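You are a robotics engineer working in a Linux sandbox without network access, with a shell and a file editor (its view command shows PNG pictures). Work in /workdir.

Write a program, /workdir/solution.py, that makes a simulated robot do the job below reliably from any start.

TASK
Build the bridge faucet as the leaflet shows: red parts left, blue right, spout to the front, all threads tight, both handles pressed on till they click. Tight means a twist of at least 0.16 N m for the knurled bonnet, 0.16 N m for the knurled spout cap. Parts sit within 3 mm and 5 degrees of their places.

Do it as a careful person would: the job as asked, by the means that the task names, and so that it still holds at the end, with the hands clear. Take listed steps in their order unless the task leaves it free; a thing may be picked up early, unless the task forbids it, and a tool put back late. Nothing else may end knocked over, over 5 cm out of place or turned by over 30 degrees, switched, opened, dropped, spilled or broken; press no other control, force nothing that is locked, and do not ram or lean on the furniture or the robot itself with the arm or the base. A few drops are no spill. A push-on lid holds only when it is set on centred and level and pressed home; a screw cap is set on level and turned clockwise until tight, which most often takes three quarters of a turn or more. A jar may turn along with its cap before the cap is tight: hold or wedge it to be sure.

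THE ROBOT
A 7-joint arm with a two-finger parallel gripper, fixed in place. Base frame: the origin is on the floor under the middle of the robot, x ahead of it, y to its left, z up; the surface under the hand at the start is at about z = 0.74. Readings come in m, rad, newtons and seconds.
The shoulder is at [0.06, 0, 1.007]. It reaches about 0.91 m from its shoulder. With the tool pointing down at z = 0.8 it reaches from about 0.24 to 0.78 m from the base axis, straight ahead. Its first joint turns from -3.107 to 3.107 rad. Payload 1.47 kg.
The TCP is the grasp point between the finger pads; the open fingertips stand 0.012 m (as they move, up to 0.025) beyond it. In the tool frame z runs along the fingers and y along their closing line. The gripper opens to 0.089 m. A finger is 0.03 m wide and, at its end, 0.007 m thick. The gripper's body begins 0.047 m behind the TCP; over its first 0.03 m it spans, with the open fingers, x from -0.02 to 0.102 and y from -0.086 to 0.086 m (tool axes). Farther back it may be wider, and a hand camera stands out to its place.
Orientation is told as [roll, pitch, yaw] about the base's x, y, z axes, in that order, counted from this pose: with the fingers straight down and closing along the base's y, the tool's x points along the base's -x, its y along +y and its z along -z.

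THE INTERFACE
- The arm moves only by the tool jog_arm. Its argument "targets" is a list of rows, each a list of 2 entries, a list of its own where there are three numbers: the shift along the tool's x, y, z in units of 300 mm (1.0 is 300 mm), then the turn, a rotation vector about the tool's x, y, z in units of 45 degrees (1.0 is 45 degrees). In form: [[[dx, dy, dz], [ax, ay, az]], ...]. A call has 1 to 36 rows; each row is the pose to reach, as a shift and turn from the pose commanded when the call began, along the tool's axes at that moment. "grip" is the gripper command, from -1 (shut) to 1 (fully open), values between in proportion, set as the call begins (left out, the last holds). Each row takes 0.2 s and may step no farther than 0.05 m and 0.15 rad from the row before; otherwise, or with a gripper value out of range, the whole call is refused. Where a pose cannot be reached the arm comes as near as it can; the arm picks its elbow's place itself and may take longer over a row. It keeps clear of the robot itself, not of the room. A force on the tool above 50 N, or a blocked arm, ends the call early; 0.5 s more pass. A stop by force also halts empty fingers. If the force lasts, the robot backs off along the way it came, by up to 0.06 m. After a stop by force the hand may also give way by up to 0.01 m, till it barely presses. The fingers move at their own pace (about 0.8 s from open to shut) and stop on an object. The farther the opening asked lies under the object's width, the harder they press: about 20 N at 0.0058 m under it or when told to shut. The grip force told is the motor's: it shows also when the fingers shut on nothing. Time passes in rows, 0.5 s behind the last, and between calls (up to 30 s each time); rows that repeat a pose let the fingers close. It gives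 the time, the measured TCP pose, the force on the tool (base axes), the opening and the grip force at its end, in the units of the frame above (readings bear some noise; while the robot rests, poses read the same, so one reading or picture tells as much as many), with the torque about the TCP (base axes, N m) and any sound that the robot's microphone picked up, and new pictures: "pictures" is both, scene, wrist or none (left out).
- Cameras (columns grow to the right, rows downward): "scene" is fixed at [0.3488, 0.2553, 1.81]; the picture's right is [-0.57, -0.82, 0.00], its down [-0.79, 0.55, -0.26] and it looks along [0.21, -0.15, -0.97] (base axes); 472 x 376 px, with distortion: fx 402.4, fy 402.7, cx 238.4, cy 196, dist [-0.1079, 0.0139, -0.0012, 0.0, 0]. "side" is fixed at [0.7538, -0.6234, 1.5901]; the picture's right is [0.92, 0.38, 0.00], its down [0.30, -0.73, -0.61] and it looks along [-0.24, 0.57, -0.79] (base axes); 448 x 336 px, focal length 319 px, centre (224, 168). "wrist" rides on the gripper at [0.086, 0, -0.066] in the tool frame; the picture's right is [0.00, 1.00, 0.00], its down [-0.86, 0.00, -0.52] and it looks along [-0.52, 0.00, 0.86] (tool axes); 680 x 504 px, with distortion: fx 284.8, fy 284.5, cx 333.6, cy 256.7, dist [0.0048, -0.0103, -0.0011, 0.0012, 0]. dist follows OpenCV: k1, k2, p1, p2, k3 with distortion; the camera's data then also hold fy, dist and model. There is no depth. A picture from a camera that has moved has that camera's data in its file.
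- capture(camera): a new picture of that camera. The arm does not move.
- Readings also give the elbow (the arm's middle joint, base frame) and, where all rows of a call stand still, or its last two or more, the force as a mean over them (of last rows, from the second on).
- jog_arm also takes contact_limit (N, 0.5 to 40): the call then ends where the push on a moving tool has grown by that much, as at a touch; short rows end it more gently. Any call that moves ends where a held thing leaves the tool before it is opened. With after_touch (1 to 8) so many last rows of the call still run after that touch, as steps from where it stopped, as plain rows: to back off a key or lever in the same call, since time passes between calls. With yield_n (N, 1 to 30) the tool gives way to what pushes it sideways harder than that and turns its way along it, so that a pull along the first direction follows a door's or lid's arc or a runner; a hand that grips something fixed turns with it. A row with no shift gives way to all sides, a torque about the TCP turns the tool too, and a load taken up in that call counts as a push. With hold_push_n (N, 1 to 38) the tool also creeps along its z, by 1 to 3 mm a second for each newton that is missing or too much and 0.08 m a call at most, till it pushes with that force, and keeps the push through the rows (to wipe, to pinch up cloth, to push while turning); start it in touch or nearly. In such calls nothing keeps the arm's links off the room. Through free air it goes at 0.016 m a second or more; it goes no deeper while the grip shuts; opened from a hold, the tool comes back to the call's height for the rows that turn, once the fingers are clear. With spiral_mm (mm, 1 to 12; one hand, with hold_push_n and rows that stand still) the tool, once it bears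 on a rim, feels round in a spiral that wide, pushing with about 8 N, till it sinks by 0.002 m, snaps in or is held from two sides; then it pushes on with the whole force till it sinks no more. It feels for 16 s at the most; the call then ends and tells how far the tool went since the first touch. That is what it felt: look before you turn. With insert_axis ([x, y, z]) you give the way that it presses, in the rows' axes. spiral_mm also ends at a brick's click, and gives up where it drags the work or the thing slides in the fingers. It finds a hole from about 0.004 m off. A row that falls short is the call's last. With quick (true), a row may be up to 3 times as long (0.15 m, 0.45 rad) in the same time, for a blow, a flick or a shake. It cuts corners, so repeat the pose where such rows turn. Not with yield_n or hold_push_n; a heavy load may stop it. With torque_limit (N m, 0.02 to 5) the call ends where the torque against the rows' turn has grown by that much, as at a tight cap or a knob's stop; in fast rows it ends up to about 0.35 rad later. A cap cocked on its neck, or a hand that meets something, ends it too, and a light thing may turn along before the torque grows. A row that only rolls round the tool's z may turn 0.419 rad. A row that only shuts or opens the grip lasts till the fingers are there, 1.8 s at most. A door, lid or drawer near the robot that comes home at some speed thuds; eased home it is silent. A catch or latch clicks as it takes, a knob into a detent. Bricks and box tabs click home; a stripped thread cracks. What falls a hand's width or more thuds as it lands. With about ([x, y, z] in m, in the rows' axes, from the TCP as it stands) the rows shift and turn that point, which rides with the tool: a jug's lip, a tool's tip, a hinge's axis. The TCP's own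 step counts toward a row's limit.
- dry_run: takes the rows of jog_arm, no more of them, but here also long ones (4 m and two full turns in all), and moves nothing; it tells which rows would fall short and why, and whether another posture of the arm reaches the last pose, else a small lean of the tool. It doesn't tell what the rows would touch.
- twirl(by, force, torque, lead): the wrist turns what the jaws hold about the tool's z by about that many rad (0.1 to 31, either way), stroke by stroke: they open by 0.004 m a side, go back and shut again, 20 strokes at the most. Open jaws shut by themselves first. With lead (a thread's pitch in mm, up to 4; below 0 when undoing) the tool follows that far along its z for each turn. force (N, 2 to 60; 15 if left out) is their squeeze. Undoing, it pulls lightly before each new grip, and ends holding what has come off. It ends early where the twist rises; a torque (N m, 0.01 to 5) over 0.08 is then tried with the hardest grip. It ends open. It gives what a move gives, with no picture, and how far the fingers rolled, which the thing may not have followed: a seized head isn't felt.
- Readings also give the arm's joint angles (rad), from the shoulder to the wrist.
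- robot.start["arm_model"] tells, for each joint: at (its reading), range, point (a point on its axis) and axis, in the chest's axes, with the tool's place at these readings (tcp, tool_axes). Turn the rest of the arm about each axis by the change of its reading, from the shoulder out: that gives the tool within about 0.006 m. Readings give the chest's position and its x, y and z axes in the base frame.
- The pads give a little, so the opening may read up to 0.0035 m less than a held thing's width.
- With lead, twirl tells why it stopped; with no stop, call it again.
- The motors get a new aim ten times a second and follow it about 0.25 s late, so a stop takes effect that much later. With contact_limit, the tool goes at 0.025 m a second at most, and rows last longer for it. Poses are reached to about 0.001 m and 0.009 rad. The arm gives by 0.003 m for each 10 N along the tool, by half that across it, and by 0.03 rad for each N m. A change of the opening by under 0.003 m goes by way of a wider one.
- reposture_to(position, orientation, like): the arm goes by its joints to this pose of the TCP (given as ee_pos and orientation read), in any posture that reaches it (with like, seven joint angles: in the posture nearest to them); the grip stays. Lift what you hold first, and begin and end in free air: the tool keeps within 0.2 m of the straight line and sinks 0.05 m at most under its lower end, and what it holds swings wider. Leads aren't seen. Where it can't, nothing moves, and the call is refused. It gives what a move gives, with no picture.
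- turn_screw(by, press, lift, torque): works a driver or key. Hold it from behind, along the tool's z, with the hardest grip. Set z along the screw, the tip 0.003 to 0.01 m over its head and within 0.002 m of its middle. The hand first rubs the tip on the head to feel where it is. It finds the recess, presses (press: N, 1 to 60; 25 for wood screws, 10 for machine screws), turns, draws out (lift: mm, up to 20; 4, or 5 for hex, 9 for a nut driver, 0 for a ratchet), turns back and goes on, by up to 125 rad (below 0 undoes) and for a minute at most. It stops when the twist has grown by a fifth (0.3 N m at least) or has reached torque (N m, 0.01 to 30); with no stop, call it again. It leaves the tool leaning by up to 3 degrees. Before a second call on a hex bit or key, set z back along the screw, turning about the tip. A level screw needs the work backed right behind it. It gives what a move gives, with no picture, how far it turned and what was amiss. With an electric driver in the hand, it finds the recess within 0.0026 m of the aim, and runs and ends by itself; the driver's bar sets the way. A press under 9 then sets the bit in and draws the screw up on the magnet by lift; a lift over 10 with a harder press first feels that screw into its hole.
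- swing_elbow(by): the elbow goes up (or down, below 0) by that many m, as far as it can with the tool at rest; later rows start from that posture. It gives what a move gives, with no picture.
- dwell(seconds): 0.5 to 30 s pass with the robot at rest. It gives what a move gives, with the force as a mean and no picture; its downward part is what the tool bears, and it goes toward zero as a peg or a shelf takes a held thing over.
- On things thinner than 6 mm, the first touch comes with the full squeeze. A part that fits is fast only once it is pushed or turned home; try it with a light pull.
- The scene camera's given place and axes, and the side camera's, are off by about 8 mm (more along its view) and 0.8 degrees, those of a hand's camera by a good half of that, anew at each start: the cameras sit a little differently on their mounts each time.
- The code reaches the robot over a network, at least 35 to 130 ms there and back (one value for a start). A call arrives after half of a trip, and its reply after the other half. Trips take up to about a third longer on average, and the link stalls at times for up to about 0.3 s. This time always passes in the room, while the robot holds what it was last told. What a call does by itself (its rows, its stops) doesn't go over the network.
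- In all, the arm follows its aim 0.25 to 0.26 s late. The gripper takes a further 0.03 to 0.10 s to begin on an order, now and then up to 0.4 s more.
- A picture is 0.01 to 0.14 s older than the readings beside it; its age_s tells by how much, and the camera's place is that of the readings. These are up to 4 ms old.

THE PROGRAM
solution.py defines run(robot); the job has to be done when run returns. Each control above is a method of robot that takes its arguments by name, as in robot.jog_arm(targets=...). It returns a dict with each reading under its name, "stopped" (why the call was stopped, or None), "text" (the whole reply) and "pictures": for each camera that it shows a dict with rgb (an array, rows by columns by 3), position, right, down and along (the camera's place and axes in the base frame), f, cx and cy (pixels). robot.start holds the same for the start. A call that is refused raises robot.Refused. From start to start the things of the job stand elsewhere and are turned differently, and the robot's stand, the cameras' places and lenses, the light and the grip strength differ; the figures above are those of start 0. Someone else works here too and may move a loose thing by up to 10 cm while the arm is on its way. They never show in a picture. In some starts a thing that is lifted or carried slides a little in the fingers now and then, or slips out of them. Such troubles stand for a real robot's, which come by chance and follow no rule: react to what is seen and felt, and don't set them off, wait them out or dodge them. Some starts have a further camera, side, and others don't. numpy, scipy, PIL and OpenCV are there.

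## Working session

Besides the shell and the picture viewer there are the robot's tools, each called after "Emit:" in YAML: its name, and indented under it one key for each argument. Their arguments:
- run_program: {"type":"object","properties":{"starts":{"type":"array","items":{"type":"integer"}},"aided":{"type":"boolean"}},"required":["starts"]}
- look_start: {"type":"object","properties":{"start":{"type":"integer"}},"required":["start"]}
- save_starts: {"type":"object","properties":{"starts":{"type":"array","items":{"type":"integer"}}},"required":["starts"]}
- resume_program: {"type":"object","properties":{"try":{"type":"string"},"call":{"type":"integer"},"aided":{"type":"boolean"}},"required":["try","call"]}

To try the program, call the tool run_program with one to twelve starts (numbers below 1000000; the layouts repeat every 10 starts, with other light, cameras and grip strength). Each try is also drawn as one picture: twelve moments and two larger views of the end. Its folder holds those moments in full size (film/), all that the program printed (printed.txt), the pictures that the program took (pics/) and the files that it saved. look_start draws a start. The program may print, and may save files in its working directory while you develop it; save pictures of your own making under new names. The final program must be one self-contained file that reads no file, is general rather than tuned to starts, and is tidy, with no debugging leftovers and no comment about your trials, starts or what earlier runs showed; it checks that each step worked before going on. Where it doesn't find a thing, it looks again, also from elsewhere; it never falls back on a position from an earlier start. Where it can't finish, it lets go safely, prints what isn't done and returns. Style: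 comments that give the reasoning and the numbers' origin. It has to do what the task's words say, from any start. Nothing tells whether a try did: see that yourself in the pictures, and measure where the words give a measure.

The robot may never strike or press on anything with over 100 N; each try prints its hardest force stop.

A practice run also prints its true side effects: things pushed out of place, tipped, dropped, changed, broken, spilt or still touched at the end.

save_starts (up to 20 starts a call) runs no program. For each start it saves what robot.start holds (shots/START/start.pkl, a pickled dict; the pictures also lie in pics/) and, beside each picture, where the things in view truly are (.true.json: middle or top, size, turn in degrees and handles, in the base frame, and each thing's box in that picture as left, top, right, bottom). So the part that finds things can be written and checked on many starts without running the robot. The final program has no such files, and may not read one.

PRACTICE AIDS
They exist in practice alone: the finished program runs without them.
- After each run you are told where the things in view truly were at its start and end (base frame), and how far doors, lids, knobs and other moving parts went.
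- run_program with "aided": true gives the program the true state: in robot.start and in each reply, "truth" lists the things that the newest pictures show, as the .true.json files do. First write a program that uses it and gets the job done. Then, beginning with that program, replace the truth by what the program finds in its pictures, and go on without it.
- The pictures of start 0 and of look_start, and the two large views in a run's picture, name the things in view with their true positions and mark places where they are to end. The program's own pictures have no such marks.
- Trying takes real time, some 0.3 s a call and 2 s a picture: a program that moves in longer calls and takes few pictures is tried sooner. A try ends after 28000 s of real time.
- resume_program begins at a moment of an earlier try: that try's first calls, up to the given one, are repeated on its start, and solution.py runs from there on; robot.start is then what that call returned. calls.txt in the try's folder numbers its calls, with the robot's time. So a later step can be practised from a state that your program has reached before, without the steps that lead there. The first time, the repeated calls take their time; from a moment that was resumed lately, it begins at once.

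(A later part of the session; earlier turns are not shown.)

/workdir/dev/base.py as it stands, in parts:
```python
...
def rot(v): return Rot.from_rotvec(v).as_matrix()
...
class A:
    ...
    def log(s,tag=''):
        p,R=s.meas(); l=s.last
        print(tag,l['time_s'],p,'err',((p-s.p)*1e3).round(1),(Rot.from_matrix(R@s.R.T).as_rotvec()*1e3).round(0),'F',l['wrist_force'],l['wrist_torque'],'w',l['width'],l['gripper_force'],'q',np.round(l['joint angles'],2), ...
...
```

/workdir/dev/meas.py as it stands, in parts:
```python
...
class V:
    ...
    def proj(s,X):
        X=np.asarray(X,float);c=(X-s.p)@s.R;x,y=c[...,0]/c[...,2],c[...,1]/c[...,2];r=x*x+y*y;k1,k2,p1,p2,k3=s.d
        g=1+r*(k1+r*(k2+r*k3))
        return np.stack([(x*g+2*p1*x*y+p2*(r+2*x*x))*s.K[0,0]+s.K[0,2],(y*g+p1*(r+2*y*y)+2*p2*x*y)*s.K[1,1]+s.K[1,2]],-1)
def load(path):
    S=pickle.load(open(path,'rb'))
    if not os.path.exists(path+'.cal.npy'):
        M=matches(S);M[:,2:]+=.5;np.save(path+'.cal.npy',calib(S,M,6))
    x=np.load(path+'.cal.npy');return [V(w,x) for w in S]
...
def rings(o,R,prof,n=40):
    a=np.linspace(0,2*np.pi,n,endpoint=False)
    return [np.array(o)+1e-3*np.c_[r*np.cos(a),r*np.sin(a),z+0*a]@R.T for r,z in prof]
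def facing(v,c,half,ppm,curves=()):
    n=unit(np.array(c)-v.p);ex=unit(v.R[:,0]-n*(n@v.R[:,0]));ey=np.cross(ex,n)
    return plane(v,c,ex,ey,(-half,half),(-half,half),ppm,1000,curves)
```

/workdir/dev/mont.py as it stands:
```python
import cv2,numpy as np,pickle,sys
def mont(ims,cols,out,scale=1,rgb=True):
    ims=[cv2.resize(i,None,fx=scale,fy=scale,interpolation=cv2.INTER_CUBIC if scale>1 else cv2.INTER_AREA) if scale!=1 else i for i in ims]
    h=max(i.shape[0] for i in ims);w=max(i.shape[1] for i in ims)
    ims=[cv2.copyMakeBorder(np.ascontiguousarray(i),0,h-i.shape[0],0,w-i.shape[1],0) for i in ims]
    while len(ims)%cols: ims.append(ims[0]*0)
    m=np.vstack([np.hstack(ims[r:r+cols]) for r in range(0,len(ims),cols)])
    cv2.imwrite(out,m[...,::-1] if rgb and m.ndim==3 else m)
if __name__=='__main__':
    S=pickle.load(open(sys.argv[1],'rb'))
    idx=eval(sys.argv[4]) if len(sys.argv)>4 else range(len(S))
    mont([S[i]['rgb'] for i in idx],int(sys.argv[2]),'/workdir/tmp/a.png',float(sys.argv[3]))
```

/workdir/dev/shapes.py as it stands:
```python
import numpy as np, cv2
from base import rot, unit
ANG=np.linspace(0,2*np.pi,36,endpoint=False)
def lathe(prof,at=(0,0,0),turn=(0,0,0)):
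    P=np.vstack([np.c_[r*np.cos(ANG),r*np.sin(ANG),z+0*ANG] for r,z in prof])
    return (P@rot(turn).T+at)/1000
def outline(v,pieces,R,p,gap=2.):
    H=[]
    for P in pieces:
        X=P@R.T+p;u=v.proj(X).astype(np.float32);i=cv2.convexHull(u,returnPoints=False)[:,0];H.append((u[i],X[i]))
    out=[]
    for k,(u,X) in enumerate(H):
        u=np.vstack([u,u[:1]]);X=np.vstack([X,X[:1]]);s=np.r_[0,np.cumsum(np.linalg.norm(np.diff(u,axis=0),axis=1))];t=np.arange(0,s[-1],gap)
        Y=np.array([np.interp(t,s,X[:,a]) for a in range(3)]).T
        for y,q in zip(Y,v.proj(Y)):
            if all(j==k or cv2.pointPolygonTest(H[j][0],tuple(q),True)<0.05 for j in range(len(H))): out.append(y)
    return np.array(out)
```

View /workdir/tmp/a.png

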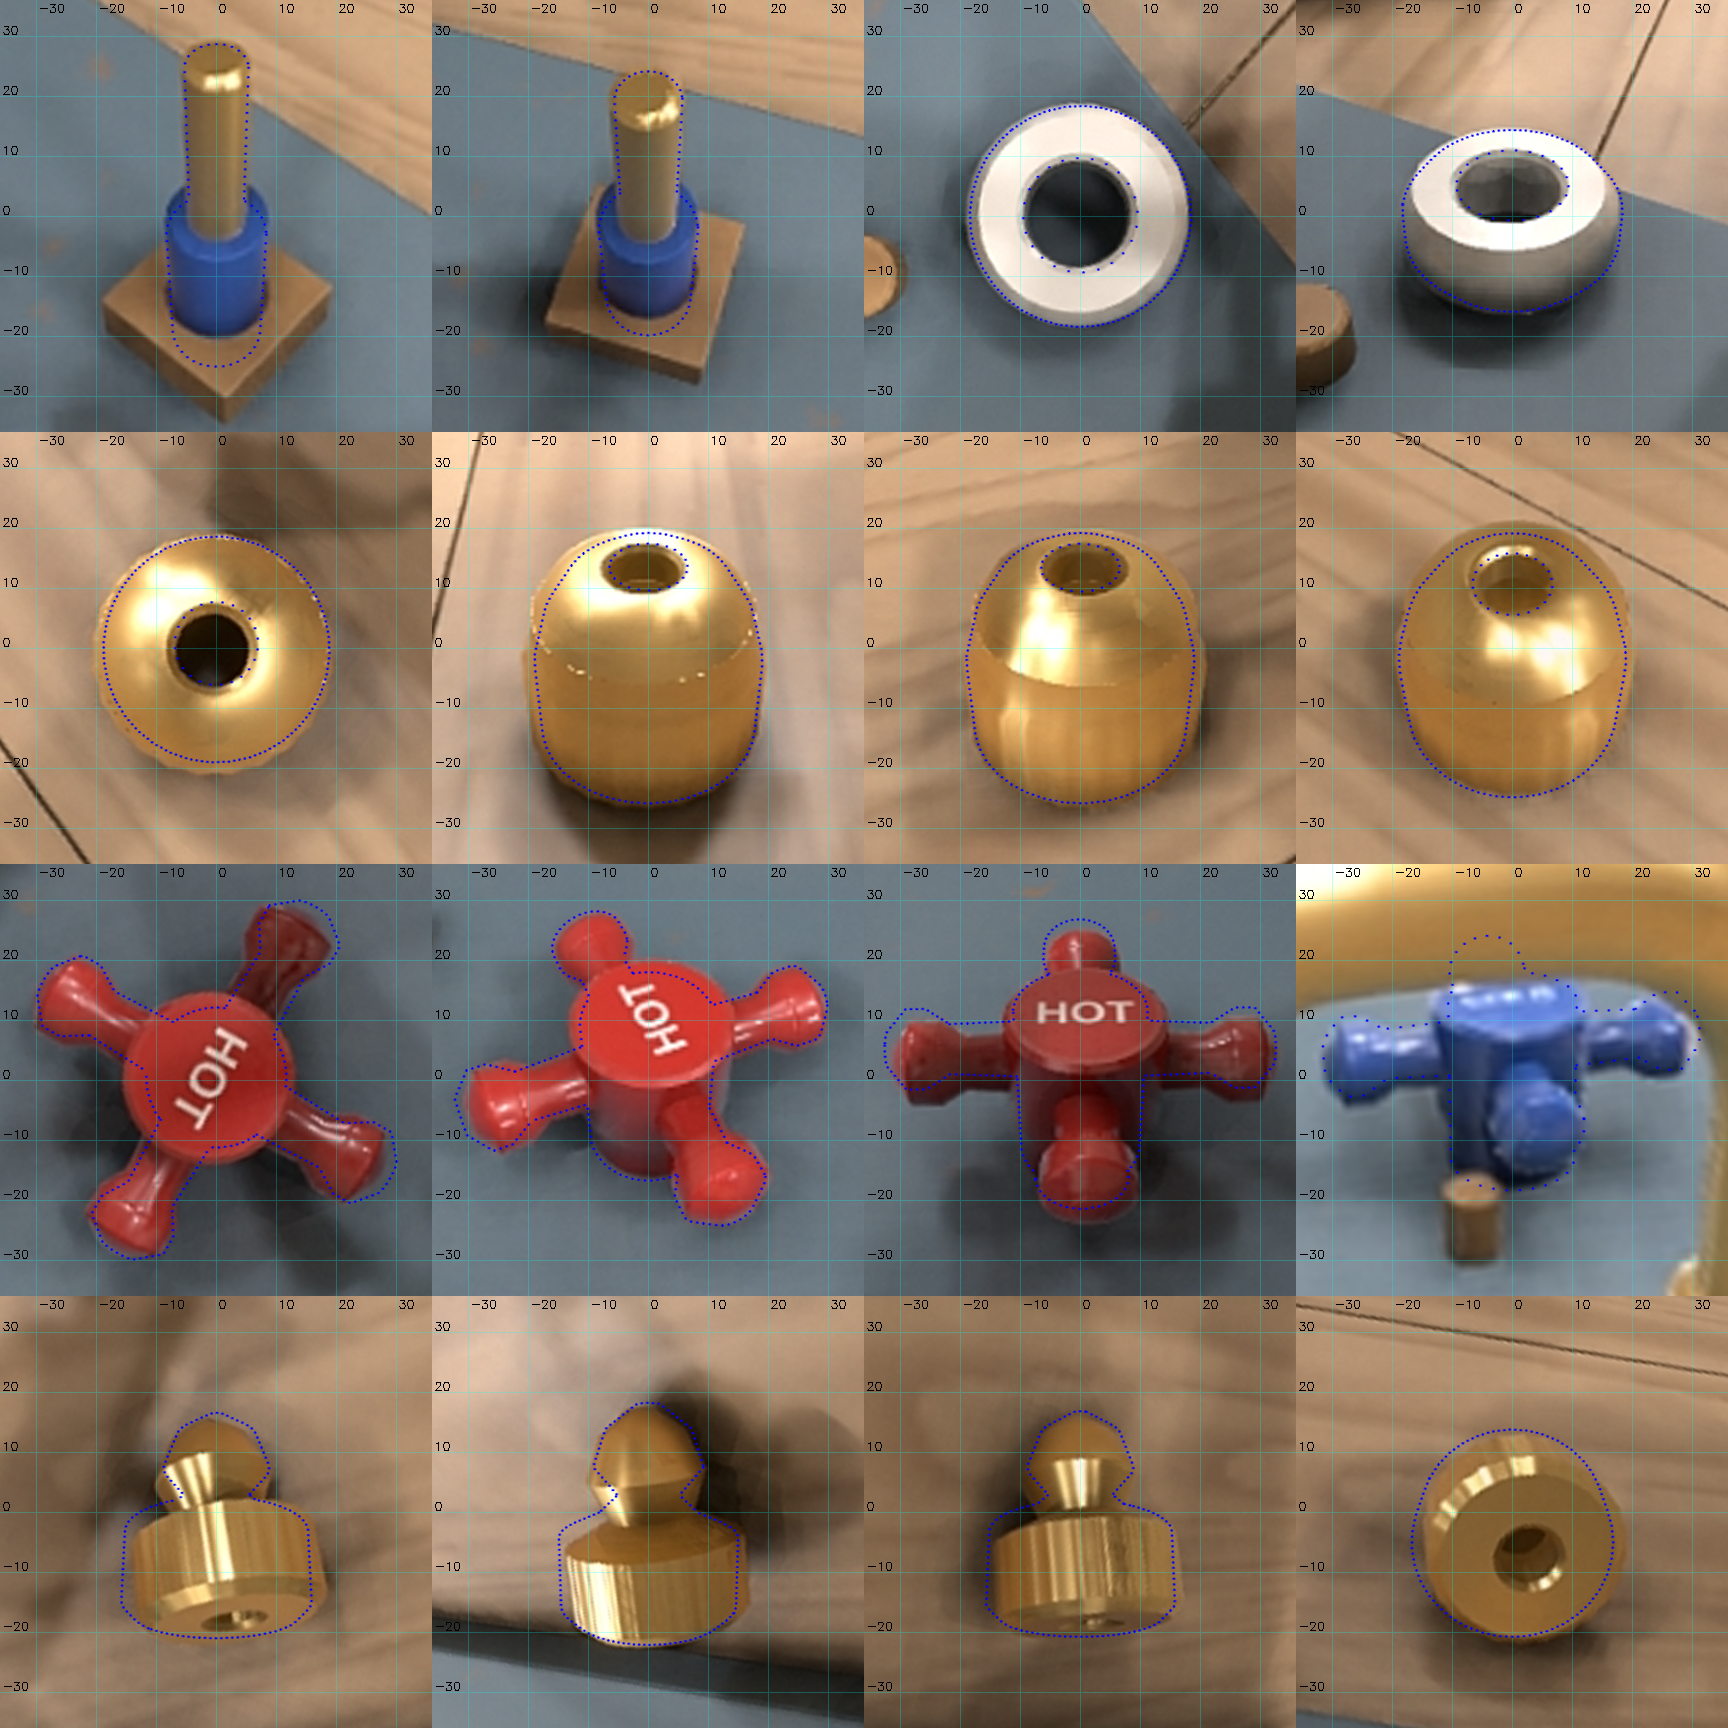

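```bash
cd /workdir && cat > dev/shapefit.py <<'EOF'
import sys; sys.path.insert(0,'/workdir/dev')
from meas import *
from shapes import *
from scipy.ndimage import map_coordinates
def feat(v):
    if not hasattr(v,'F'):
        L=np.log(v.rgb.astype(np.float32)+8);v.F=np.dstack([L.mean(2)*.6,1.5*(L[...,0]-L[...,1]),1.5*(L[...,1]-L[...,2])])
        v.dark=cv2.dilate(cv2.morphologyEx((v.rgb.max(2)<75).astype(np.uint8),cv2.MORPH_OPEN,np.ones((15,15))),np.ones((9,9)))
    return v.F
def samples(v,pieces,R,p,gap=1.5):
    H=[];off=0
    for P in pieces:
        u=v.proj(P@R.T+p).astype(np.float32);i=cv2.convexHull(u,returnPoints=False)[:,0];H.append((u[i],i+off));off+=len(P)
    out=[]
    for k,(u,i) in enumerate(H):
        e=np.roll(u,-1,0)-u;l=np.linalg.norm(e,axis=1);s=np.r_[0,np.cumsum(l)];t=np.arange(0,s[-1]-1e-3,gap);j=np.searchsorted(s,t,'right')-1;f=(t-s[j])/l[j]
        n=np.c_[e[j,1],-e[j,0]]/l[j,None];q=u[j]+e[j]*f[:,None]
        for a in range(len(t)):
            if 5<q[a,0]<674 and 5<q[a,1]<470 and not v.dark[int(q[a,1]),int(q[a,0])] and all(b==k or cv2.pointPolygonTest(H[b][0],tuple((q[a]+n[a]).tolist()),False)<0 for b in range(len(H))): out.append((i[j[a]],i[(j[a]+1)%len(i)],f[a],*n[a],*q[a]))
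    return np.array(out).reshape(-1,7)
def fit(make,th,sets,dof,iters=6):
    th0=np.array(th,float);th=th0.copy();sets=[[vs,R,np.array(p)] for vs,R,p in sets];nd=len(dof);nt=len(th)
    for it in range(iters):
        pieces=make(*th);P=np.vstack(pieces);dP=[(np.vstack(make(*(th+.01*e)))-P)*100 for e in np.eye(nt)];Js=[];rs=[]
        for si,(vs,R,p) in enumerate(sets):
            for v in vs:
                F=feat(v);S=samples(v,pieces,R,p)
                if not len(S): continue
                a,b,f,n,q=S[:,0].astype(int),S[:,1].astype(int),S[:,2:3],S[:,3:5],S[:,5:]
                L=4 if it<3 else 2.5;d=np.arange(-L,L+.01,.125);U=(q[:,None]+n[:,None]*d[:,None]).astype(np.float32)
                g=np.linalg.norm(cv2.remap(F,U+np.float32(n[:,None]*.6),None,cv2.INTER_CUBIC)-cv2.remap(F,U-np.float32(n[:,None]*.6),None,cv2.INTER_CUBIC),axis=2)
                r=d[g.argmax(1)];ok=(g.max(1)>.12)&(abs(r)<L-.2)
                X=(P[a]*(1-f)+P[b]*f)@R.T;u0=v.proj(X+p);J=np.zeros((len(S),nt+nd*len(sets)))
                D=[(e[a]*(1-f)+e[b]*f)@R.T for e in dP]+[np.eye(3)[k]*1e-3 if k<3 else np.cross(np.eye(3)[k-3],X)*.02 for k in dof]
                for k,e in enumerate(D): J[:,k if k<nt else k+si*nd]=((v.proj(X+p+e*.1)-u0)*n).sum(1)*10
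                Js.append(J[ok]);rs.append(r[ok])
        J=np.vstack(Js);r=np.concatenate(rs);x=np.zeros(J.shape[1])
        for _ in range(8):
            w=1/(1+((r-J@x)/(1 if it<3 else .5))**2);x=np.linalg.solve(J.T@(J*w[:,None])+np.eye(len(x)),J.T@(w*r)+np.r_[th0-th,np.zeros(len(x)-nt)])
        th+=x[:nt]
        for si,s in enumerate(sets):
            e=np.zeros(6);e[dof]=x[nt+si*nd:nt+si*nd+nd];s[1]=rot(e[3:]*.02)@s[1];s[2]=s[2]+e[:3]*1e-3
    print(th.round(1).tolist(),'med res',np.median(abs(r)).round(2),len(r),[(s[2].round(4).tolist(),np.degrees(np.arccos(min(1,s[1][2,2]))).round(1)) for s in sets[:2]])
    return make(*th),sets
def show(v,pieces,R,p,half=36,px=400):
    c=np.vstack(pieces);c=R@(c.min(0)+c.max(0))/2+p
    return facing(v,c,half,px/2/half,[outline(v,pieces,R,p)])
def Z(d): return rot([0,0,np.radians(d)])
EOF
cat > tmp/m.py <<'EOF'
import sys; sys.path.insert(0,'/workdir/dev')
from shapefit import *
W=load('runs/004_start0/shots.pkl');I=np.eye(3);ims=[]
def do(make,th,idx,R,p,dof,half=36,n=2,more=[]):
    pc,s=fit(make,th,[([W[i] for i in idx],R,p)]+more,dof)
    for i in idx[:n]: ims.append(show(W[i],pc,s[0][1],s[0][2],half))
do(lambda r,h,s:[lathe([(r,8),(r,h)]),lathe([(s,h),(s,72.5),(s-1.5,74)])],[8.5,32,5],(11,12,13,31,7),I,[0.722,0.3085,0.754],[0,1,2],n=1)
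do(lambda a,b,c:[lathe([(a,0),(b,c),(b,14-c),(a,14)])],[15,18,4],(16,15,14),I,[0.524,0.306,0.754],[0,1,2],n=1)
do(lambda a,r,h,b,c,d:[lathe([(a,0),(r,1.5),(r,h),(b,25),(c,31),(d,34)])],[19,20,18,17.5,13,9],(25,27,23,26),I,[0.478,0.11,0.74],[0,1,2])
do(lambda r0,r1,z,a,b,c,d,e,f:[lathe([(r0,0),(r1,29),(r1-1,30)])]+[lathe(p,(0,0,z),(0,np.pi/2,0))@rot([0,0,k*np.pi/2]).T for k in range(4) for p in ([(a,9),(b,c)],[(b,c),(d,e),(d,f),(2.5,31)])],[11,12,21,4.5,4,21,6.5,25,28],(9,10,8),Z(70),[0.667,0.366,0.754],[0,1,2,5])
R=Z(167)@rot([0,np.radians(114),0])
do(lambda a,r,h,n,hn,k,hk,m:[lathe([(a,0),(r,2),(r,h),(n,hn)]),lathe([(n,hn),(k,hk),(m,32),(1.5,36)])],[13,15,14,5.5,19,9,26,6.5],(19,21,17,18,20,22),R,np.array([0.423,0.4225,0.752])-R[:,2]*.018,[0,1,2,3,4,5])
def tube(pts,r):
    pts=np.array(pts,float);t=np.gradient(pts,axis=0);e=np.diff(pts,axis=0);e/=np.linalg.norm(e,axis=1,keepdims=True);t=np.vstack([e[:1],e[1:]+e[:-1],e[-1:]])
    rg=[lathe([(r,0)],(0,-y,z),(np.arctan2(a,b),0,0)) for (y,z),(a,b) in zip(pts,t)]
    return [np.vstack(x) for x in zip(rg,rg[1:])]
def spout(r,h,t,z0,y1,b,zc,y2,z2,z3,r3):
    R=(y2-y1)/2
    pts=[(12,z0)]+[(y1-b+b*np.sin(a),z0+b-b*np.cos(a)) for a in np.linspace(0,np.pi/2,4)]+[(y1+R-R*np.cos(a),zc+R*np.sin(a)) for a in np.linspace(0,np.pi,10)]+[(y2,z2)]
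    return [lathe([(r,0),(r,h)]),lathe([(r3,z3),(r3,z2)],(0,-y2,0))]+tube(pts,t)
R=Z(-19)@rot([np.radians(2),0,0])
do(spout,[16,40,9,20,62,18,80,135,62,50,11],(36,38,37,1,2,0),R,np.array([0.536,-0.272,0.815])-R@[0,-.065,.063],[0,1,2,3,4,5],110)
def body(a,h1,r1,h2,r2,h3,r3,h4,zb,rb,rc,hc0,rf,hf0,hf1,rr,hr,rs,sp):
    return [lathe(p,(x,0,0)) for x in (-sp,sp) for p in ([(a,20),(a,23),(r1,h1)],[(r1,h1),(r1,h2)],[(r2,h2),(r2,h3)],[(r3,h3),(r3,h4-1.5),(r3-1.5,h4)])]+[lathe([(rb,-90),(rb,90)],(0,0,zb),(0,np.pi/2,0)),lathe([(rc-6,hc0),(rc,hc0+8),(rc,hf0)]),lathe([(rf,hf0),(rf,hf1)]),lathe([(rr,hf1),(rr,hr-1.5),(rr-1.5,hr)]),lathe([(rs,hr),(rs,177),(rs-1,178)])]
more=[]
for st in (4,5,9,10):
    V_=[v for v in load(f'runs/006_start{st}/shots.pkl') if 'faucet' in v.w['tag']];t=[t for t in V_[0].w['truth'] if 'faucet' in t['name']][0]
    more.append((V_,Z(t['yaw']),np.array(t['centre'])+Z(t['yaw'])@[0,.023,-.089]))
do(body,[28,34,12,66,18,104,13.5,114,86,10,16,68,19,106,110,7.5,165,4,100],(34,28,30,29,32,33,35),Z(126),np.array([.67,.083,.74])+Z(126)@[0,.023,0],[0,1,5],130,2,more)
mont(ims,4,'tmp/a.png')
EOF
python3 tmp/m.py
```

```text
[8.6, 34.6, 4.7] med res 0.38 531 [([0.7226, 0.3088, 0.7544], np.float64(0.0))]
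[15.6, 18.1, 3.9] med res 0.12 343 [([0.5246, 0.3062, 0.7539], np.float64(0.0))]
[19.2, 19.9, 15.7, 18.1, 15.2, 9.0] med res 0.5 745 [([0.4789, 0.1104, 0.7394], np.float64(0.0))]
[10.6, 13.1, 20.5, 4.4, 4.2, 19.4, 6.6, 23.5, 27.8] med res 0.38 696 [([0.6682, 0.3664, 0.7536], np.float64(0.0))]
[12.8, 14.9, 14.1, 6.8, 18.0, 9.8, 25.2, 6.8] med res 0.38 910 [([0.4401, 0.4202, 0.7594], np.float64(114.0))]
[15.6, 38.8, 8.8, 16.6, 61.8, 19.2, 79.9, 135.9, 63.4, 51.0, 11.2] med res 0.5 2495 [([0.5585, -0.2077, 0.7553], np.float64(1.9))]
[28.0, 34.0, 11.6, 71.5, 18.7, 107.2, 10.7, 117.4, 81.8, 9.7, 18.1, 66.5, 19.0, 108.1, 111.9, 7.7, 166.9, 3.6, 100.1] med res 0.5 12223 [([0.6534, 0.07, 0.74], np.float64(0.0)), ([0.654, -0.1632, 0.74], np.float64(0.0))]
```

View /workdir/tmp/a.png

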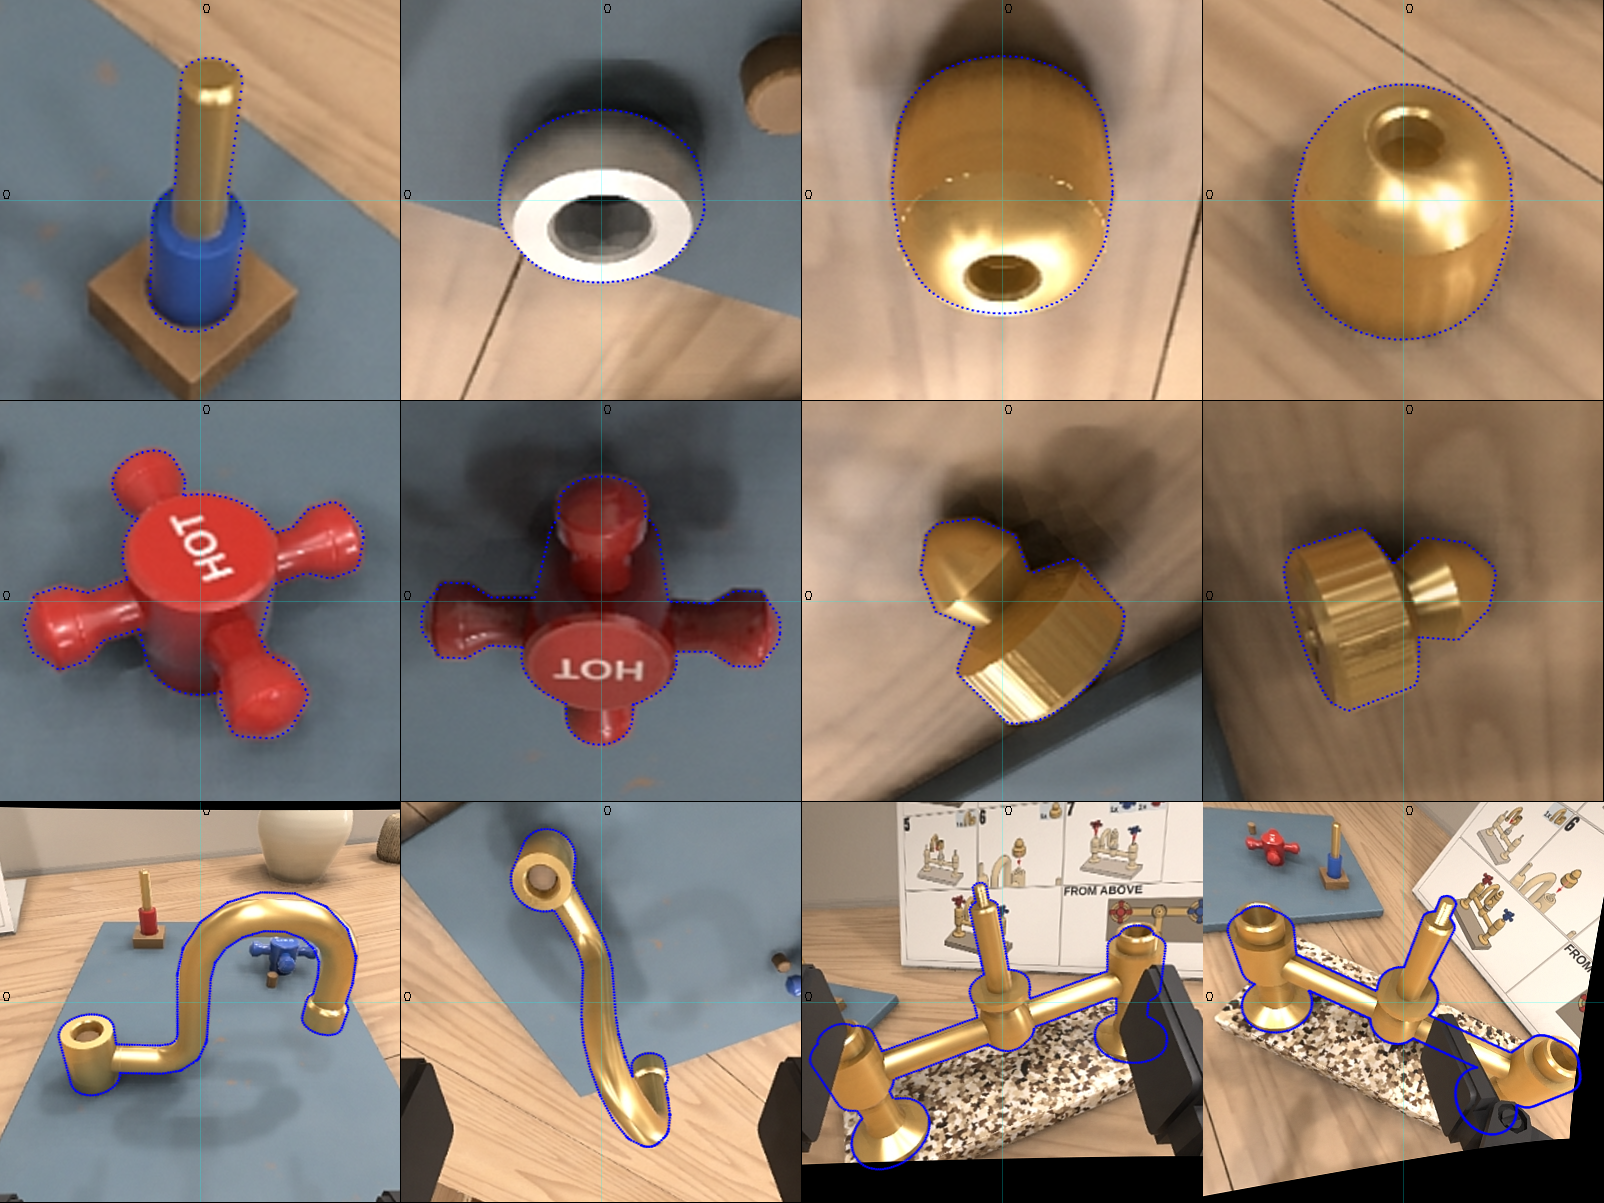

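```bash
cd /workdir && cat >> dev/shapes.py <<'EOF'
def tube(pts,r):
    pts=np.array(pts,float);e=np.diff(pts,axis=0);e/=np.linalg.norm(e,axis=1,keepdims=True);t=np.vstack([e[:1],e[1:]+e[:-1],e[-1:]])
    rg=[lathe([(r,0)],(0,-y,z),(np.arctan2(a,b),0,0)) for (y,z),(a,b) in zip(pts,t)]
    return [np.vstack(x) for x in zip(rg,rg[1:])]
CART=[lathe([(8.5,8),(8.5,34)]),lathe([(4.8,34),(4.8,72.5),(3.3,74)])]
COLLAR=[lathe([(15.5,0),(18,4),(18,10),(15.5,14)])]
BONNET=[lathe([(19,0),(20,1.5),(20,16),(18,25),(15,31),(9,34)])]
HANDLE=[lathe([(10.6,0),(13,29),(12,30)])]+[lathe(p,(0,0,20.5),(0,np.pi/2,0))@rot([0,0,k*np.pi/2]).T for k in range(4) for p in ([(4.4,9),(4.2,19.5)],[(4.2,19.5),(6.5,23.5),(6.5,28),(2.5,31)])]
CAP=[lathe([(13,0),(15,2),(15,14),(6.8,18)]),lathe([(6.8,18),(9.8,25),(6.8,32),(1.5,36)])]
SPOUT=[lathe([(16,0),(16,40)]),lathe([(11,51),(11,63)],(0,-136,0))]+tube([(12,17)]+[(43+19*np.sin(a),36-19*np.cos(a)) for a in np.linspace(0,np.pi/2,4)]+[(99-37*np.cos(a),80+37*np.sin(a)) for a in np.linspace(0,np.pi,10)]+[(136,63)],9)
BODY=[lathe(p,(x,0,0)) for x in (-100,100) for p in ([(28,20),(28,23),(12,34)],[(12,34),(12,71)],[(19,71),(19,107)],[(13,107),(13,117)])]+[lathe([(10,-90),(10,90)],(0,0,82),(0,np.pi/2,0)),lathe([(12,66),(18,74),(16,108)]),lathe([(19,108),(19,112)]),lathe([(7.7,112),(7.7,166)]),lathe([(3.6,166),(3.6,178)])]
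EOF
cat > tmp/m.py <<'EOF'
import sys; sys.path.insert(0,'/workdir/dev')
from shapefit import *
W=load('runs/004_start0/shots.pkl');I=np.eye(3);ims=[]
o=np.array([0.6534,0.07,0.74])
for i,x in ((34,100),(28,100),(30,100),(33,100),(34,-100)):
    p=o+Z(126)@[x/1e3,0,0]
    if i==34 and x==100: continue
    ims.append(facing(W[i],p+[0,0,.105],30,6.6,rings(p,I,[(14,116),(9.5,118),(19,106)],30)))
for i in (34,28,35,29): ims.append(facing(W[i],o+[0,0,.15 if i!=29 else .1],40,5,rings(o,I,[(8,165),(4,177),(19,112),(16,90)],20)))
mont(ims,4,'tmp/a.png')
K={'red cartridge':[(CART[:1],'red')],'blue cartridge':[(CART[:1],'blue')],'hot handle':[(HANDLE,'red')],'cold handle':[(HANDLE,'blue')],'porcelain collar':[(COLLAR,'white')],'knurled bonnet':[(BONNET,'brass')],'knurled spout cap':[(CAP,'brass')]}
plots=[]
col=dict(red=(255,0,0),blue=(0,0,255),white=(255,255,255),brass=(255,220,0),bg=(0,170,0))
for st in [10,1,2,3,4,5,6,7,8,9,11,15]:
    Vs=load(f'runs/006_start{st}/shots.pkl');D={k:[] for k in col}
    wood=np.median(np.log(Vs[0].rgb[:300].reshape(-1,3)+8.)@[[1,0,1/3],[-1,1,1/3],[0,-1,1/3]],0);print(st,wood.round(2),np.exp(wood[2]).round(),[round((v.rgb[...,0]>250).mean(),2) for v in Vs[:6]])
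    for v in Vs[6:]:
        for t in v.w['truth']:
            if t['name']==v.w['tag'] and t['name'] in K and t['tilt']==0:
                p=np.array(t['centre']);p[2]=t['foot_top_z'][0];pc,c=K[t['name']][0];m=np.zeros((504,680),np.uint8)
                if np.linalg.norm(v.proj(p)-[333,256])>100: continue
                for P in pc: cv2.fillConvexPoly(m,cv2.convexHull(v.proj(P@Z(t['yaw']).T+p).round().astype(np.int32)),1)
                if 'cart' in t['name']: cv2.fillConvexPoly(m,cv2.convexHull(v.proj(CART[1]+p).round().astype(np.int32)),0)
                else: D['bg'].append(v.rgb[(cv2.dilate(m,np.ones((21,21)))>0)&(cv2.dilate(m,np.ones((7,7)))==0)][::3])
                D[c].append(v.rgb[cv2.erode(m,np.ones((5,5)))>0])
    im=np.zeros((330,400,3),np.uint8)
    for g in np.arange(-2,2,.5): im[:,np.clip(int(180+g*130),0,399)]=60;im[np.clip(int(165-g*130),0,329)]=60
    for c in ('brass','red','blue','bg','white'):
        f=np.log(np.vstack(D[c])+8.)@[[1,0],[-1,1],[0,-1]]-wood[:2]
        im[np.clip(165-f[:,1]*130,0,329).astype(int),np.clip(180+f[:,0]*130,0,399).astype(int)]=col[c]
    plots.append(im)
mont(plots,4,'tmp/b.png')
EOF
python3 tmp/m.py
```

```text
10 [0.19 0.27 4.9 ] 134.0 [np.float64(0.0), np.float64(0.0), np.float64(0.0), np.float64(0.0), np.float64(0.0), np.float64(0.01)]
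1 [0.2  0.26 4.97] 145.0 [np.float64(0.0), np.float64(0.0), np.float64(0.0), np.float64(0.0), np.float64(0.01), np.float64(0.0)]
2 [0.18 0.21 5.01] 150.0 [np.float64(0.02), np.float64(0.0), np.float64(0.07), np.float64(0.0), np.float64(0.0), np.float64(0.0)]
3 [0.21 0.28 5.05] 156.0 [np.float64(0.03), np.float64(0.06), np.float64(0.07), np.float64(0.0), np.float64(0.0), np.float64(0.01)]
4 [0.17 0.22 4.78] 119.0 [np.float64(0.0), np.float64(0.02), np.float64(0.0), np.float64(0.0), np.float64(0.0), np.float64(0.01)]
5 [0.2  0.21 5.01] 149.0 [np.float64(0.02), np.float64(0.19), np.float64(0.02), np.float64(0.0), np.float64(0.02), np.float64(0.04)]
6 [0.22 0.28 5.03] 153.0 [np.float64(0.05), np.float64(0.0), np.float64(0.0), np.float64(0.0), np.float64(0.0), np.float64(0.0)]
7 [0.15 0.24 4.97] 144.0 [np.float64(0.0), np.float64(0.0), np.float64(0.0), np.float64(0.0), np.float64(0.0), np.float64(0.0)]
8 [0.18 0.24 5.05] 156.0 [np.float64(0.01), np.float64(0.25), np.float64(0.2), np.float64(0.15), np.float64(0.07), np.float64(0.01)]
9 [0.19 0.21 4.92] 137.0 [np.float64(0.0), np.float64(0.1), np.float64(0.0), np.float64(0.0), np.float64(0.0), np.float64(0.0)]
11 [0.14 0.22 5.  ] 148.0 [np.float64(0.01), np.float64(0.02), np.float64(0.1), np.float64(0.0), np.float64(0.0), np.float64(0.0)]
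15 [0.17 0.23 5.02] 152.0 [np.float64(0.0), np.float64(0.12), np.float64(0.0), np.float64(0.11), np.float64(0.06), np.float64(0.01)]
```

View /workdir/tmp/a.png

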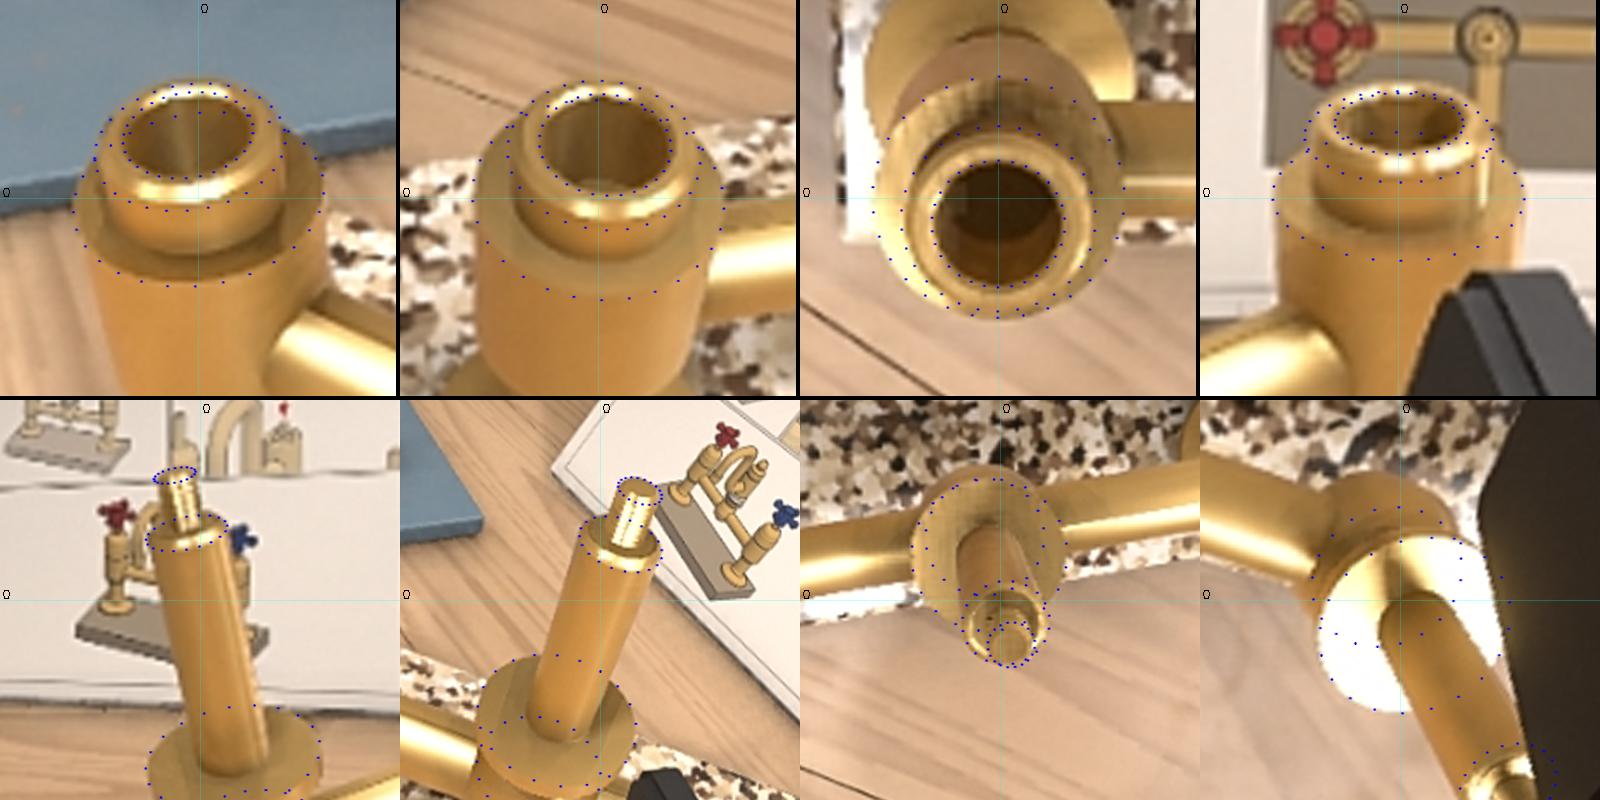

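View /workdir/tmp/b.png

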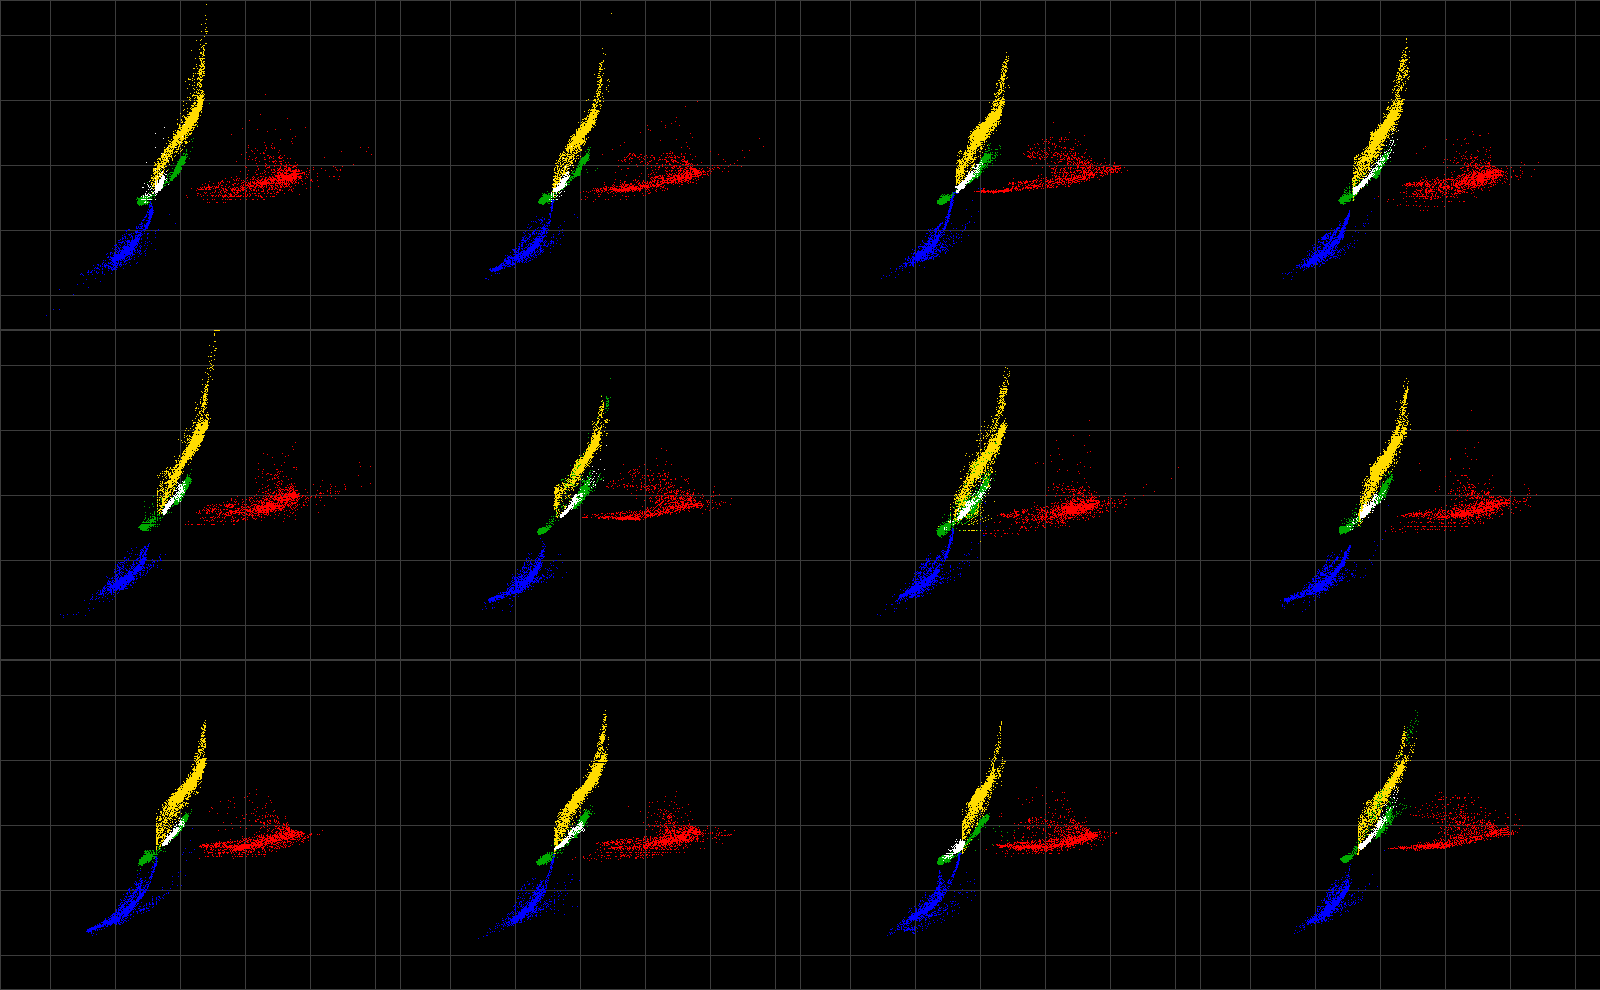

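```bash
cd /workdir
python3 - <<'EOF'
import sys; sys.path.insert(0,'/workdir/dev')
from base import *
np.set_printoptions(suppress=True,linewidth=200)
allc=[]
for st in [10,1,2,3,4,5,6,7,8,9,11,15]:
    S=pickle.load(open(f'runs/006_start{st}/shots.pkl','rb'))
    c=[np.r_[s['tool'][1].T@(s['position']-s['tool'][0]),s['tool'][1].T@s['along']] for s in S];allc+=c
    print(st,(np.mean(c,0)*1e3).round(2),(np.std(c,0)*1e3).round(2))
m=np.mean(allc,0);print(m)
t=[float(l.split()[1]) for l in open(f'runs/006_start{st}/calls.txt')]
for i,s in enumerate(S[:20]):
    p,R=s['tool'];e=s['position']-R@m[:3]-p;az=np.arctan2(p[1],p[0]-.06);dq=np.array(s['q'])-S[i-1]['q']
    print((rot([0,0,-az])@e*1e3).round(1),dq.round(2),round(t[3*i]-t[3*i-1],1))
EOF
```

```text
10 [  86.38   -0.31  -66.24 -517.09   -0.23  855.93] [0.71 0.56 0.23 1.22 0.86 0.72]
1 [  86.64   -0.48  -65.99 -516.93    0.26  856.02] [1.06 0.8  0.23 0.8  1.04 0.47]
2 [  86.34   -0.33  -66.17 -516.58   -0.65  856.23] [0.77 0.58 0.18 1.2  1.17 0.73]
3 [  86.49   -0.47  -66.03 -517.52    0.65  855.68] [1.03 0.69 0.17 0.64 0.78 0.37]
4 [  86.51   -0.35  -66.07 -517.26    0.11  855.83] [0.98 0.59 0.21 0.96 0.98 0.6 ]
5 [  85.13    0.21  -64.7  -517.05    0.62  855.95] [0.65 0.83 0.25 0.68 0.75 0.42]
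6 [  86.34    0.4   -66.14 -516.92   -0.26  856.05] [1.07 0.73 0.2  0.45 0.44 0.27]
7 [  86.36    0.42  -66.17 -516.59   -0.55  856.23] [0.96 0.71 0.21 1.27 1.18 0.78]
8 [  86.62    0.34  -65.99 -517.51    1.32  855.69] [1.05 0.78 0.24 1.66 1.61 1.01]
9 [  86.53   -0.35  -66.1  -516.78    0.2   856.11] [0.82 0.64 0.22 0.7  0.88 0.43]
11 [  86.05    0.08  -66.26 -517.21    0.31  855.89] [0.74 0.85 0.24 0.51 0.66 0.31]
15 [  86.17   -0.28  -66.25 -517.11    0.77  855.92] [0.75 0.78 0.17 0.83 0.66 0.5 ]
[ 0.08629614 -0.00009233 -0.06600936 -0.51704521  0.00021224  0.85596009]
[-0.9  0.8 -0.1] [ 0.67 -1.57  0.04  1.85 -0.04 -0.79 -1.18] -105.2
[-0.9  0.2  0.2] [-0.65  0.22 -0.   -0.11  0.   -0.11 -0.01] 2.3
[-1.   0.4 -0. ] [ 0.3   0.72  0.   -0.82 -0.    0.24  0.01] 1.7
[-0.6  1.1  0.3] [ 0.34  0.    0.   -0.    0.    0.01  0.  ] 1.1
[-0.3  1.1  0.1] [ 0.34  0.    0.01  0.   -0.01 -0.    0.  ] 1.1
[-0.2  1.  -0. ] [ 0.29 -0.73  0.    0.82  0.02 -0.25 -0.02] 1.9
[-0.2  1.1  0.2] [-0.11  1.02 -0.   -1.12 -0.04  0.4  -1.19] 2.1
[-0.6  0.8  0.4] [-0.18  0.01 -0.02 -0.02  0.06  0.01  2.39] 3.5
[-0.3  1.4  0. ] [-0.   -0.16  0.04  0.25 -0.08 -0.09 -2.34] 3.4
[-0.6  0.9  0.3] [-0.21  0.   -0.07 -0.    0.1   0.    2.3 ] 3.4
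[-0.5  0.8  0.2] [ 0.14  0.02  0.07 -0.03 -0.1   0.01 -2.3 ] 3.4
[-0.5  0.9  0. ] [-0.22  0.   -0.06 -0.01  0.1   0.    2.3 ] 3.4
[-0.2  1.1  0.4] [ 0.21  0.01  0.07 -0.07 -0.07  0.26 -2.31] 3.4
[-0.6  0.7  0.4] [-0.23  0.01 -0.06 -0.01  0.04  0.    2.32] 3.4
[-0.3  1.2  0.3] [ 0.19 -0.43  0.1   0.61 -0.02 -0.19 -2.28] 3.4
[-0.6  0.8  0.2] [-0.21  0.01 -0.14 -0.01  0.02  0.01  2.24] 3.3
[-0.4  0.8  0.1] [-0.14  0.26  0.12 -0.36 -0.03  0.1  -2.64] 3.7
[-0.9  0.6  0.2] [-0.    0.17 -0.09 -0.25  0.04  0.08  1.5 ] 2.4
[-1.   0.6  0.1] [-0.08 -0.17  0.01  0.25 -0.01 -0.09  1.54] 2.5
[-1.   0.8 -0.1] [ 0.08 -0.14 -0.03  0.2   0.   -0.06  1.35] 2.2
```

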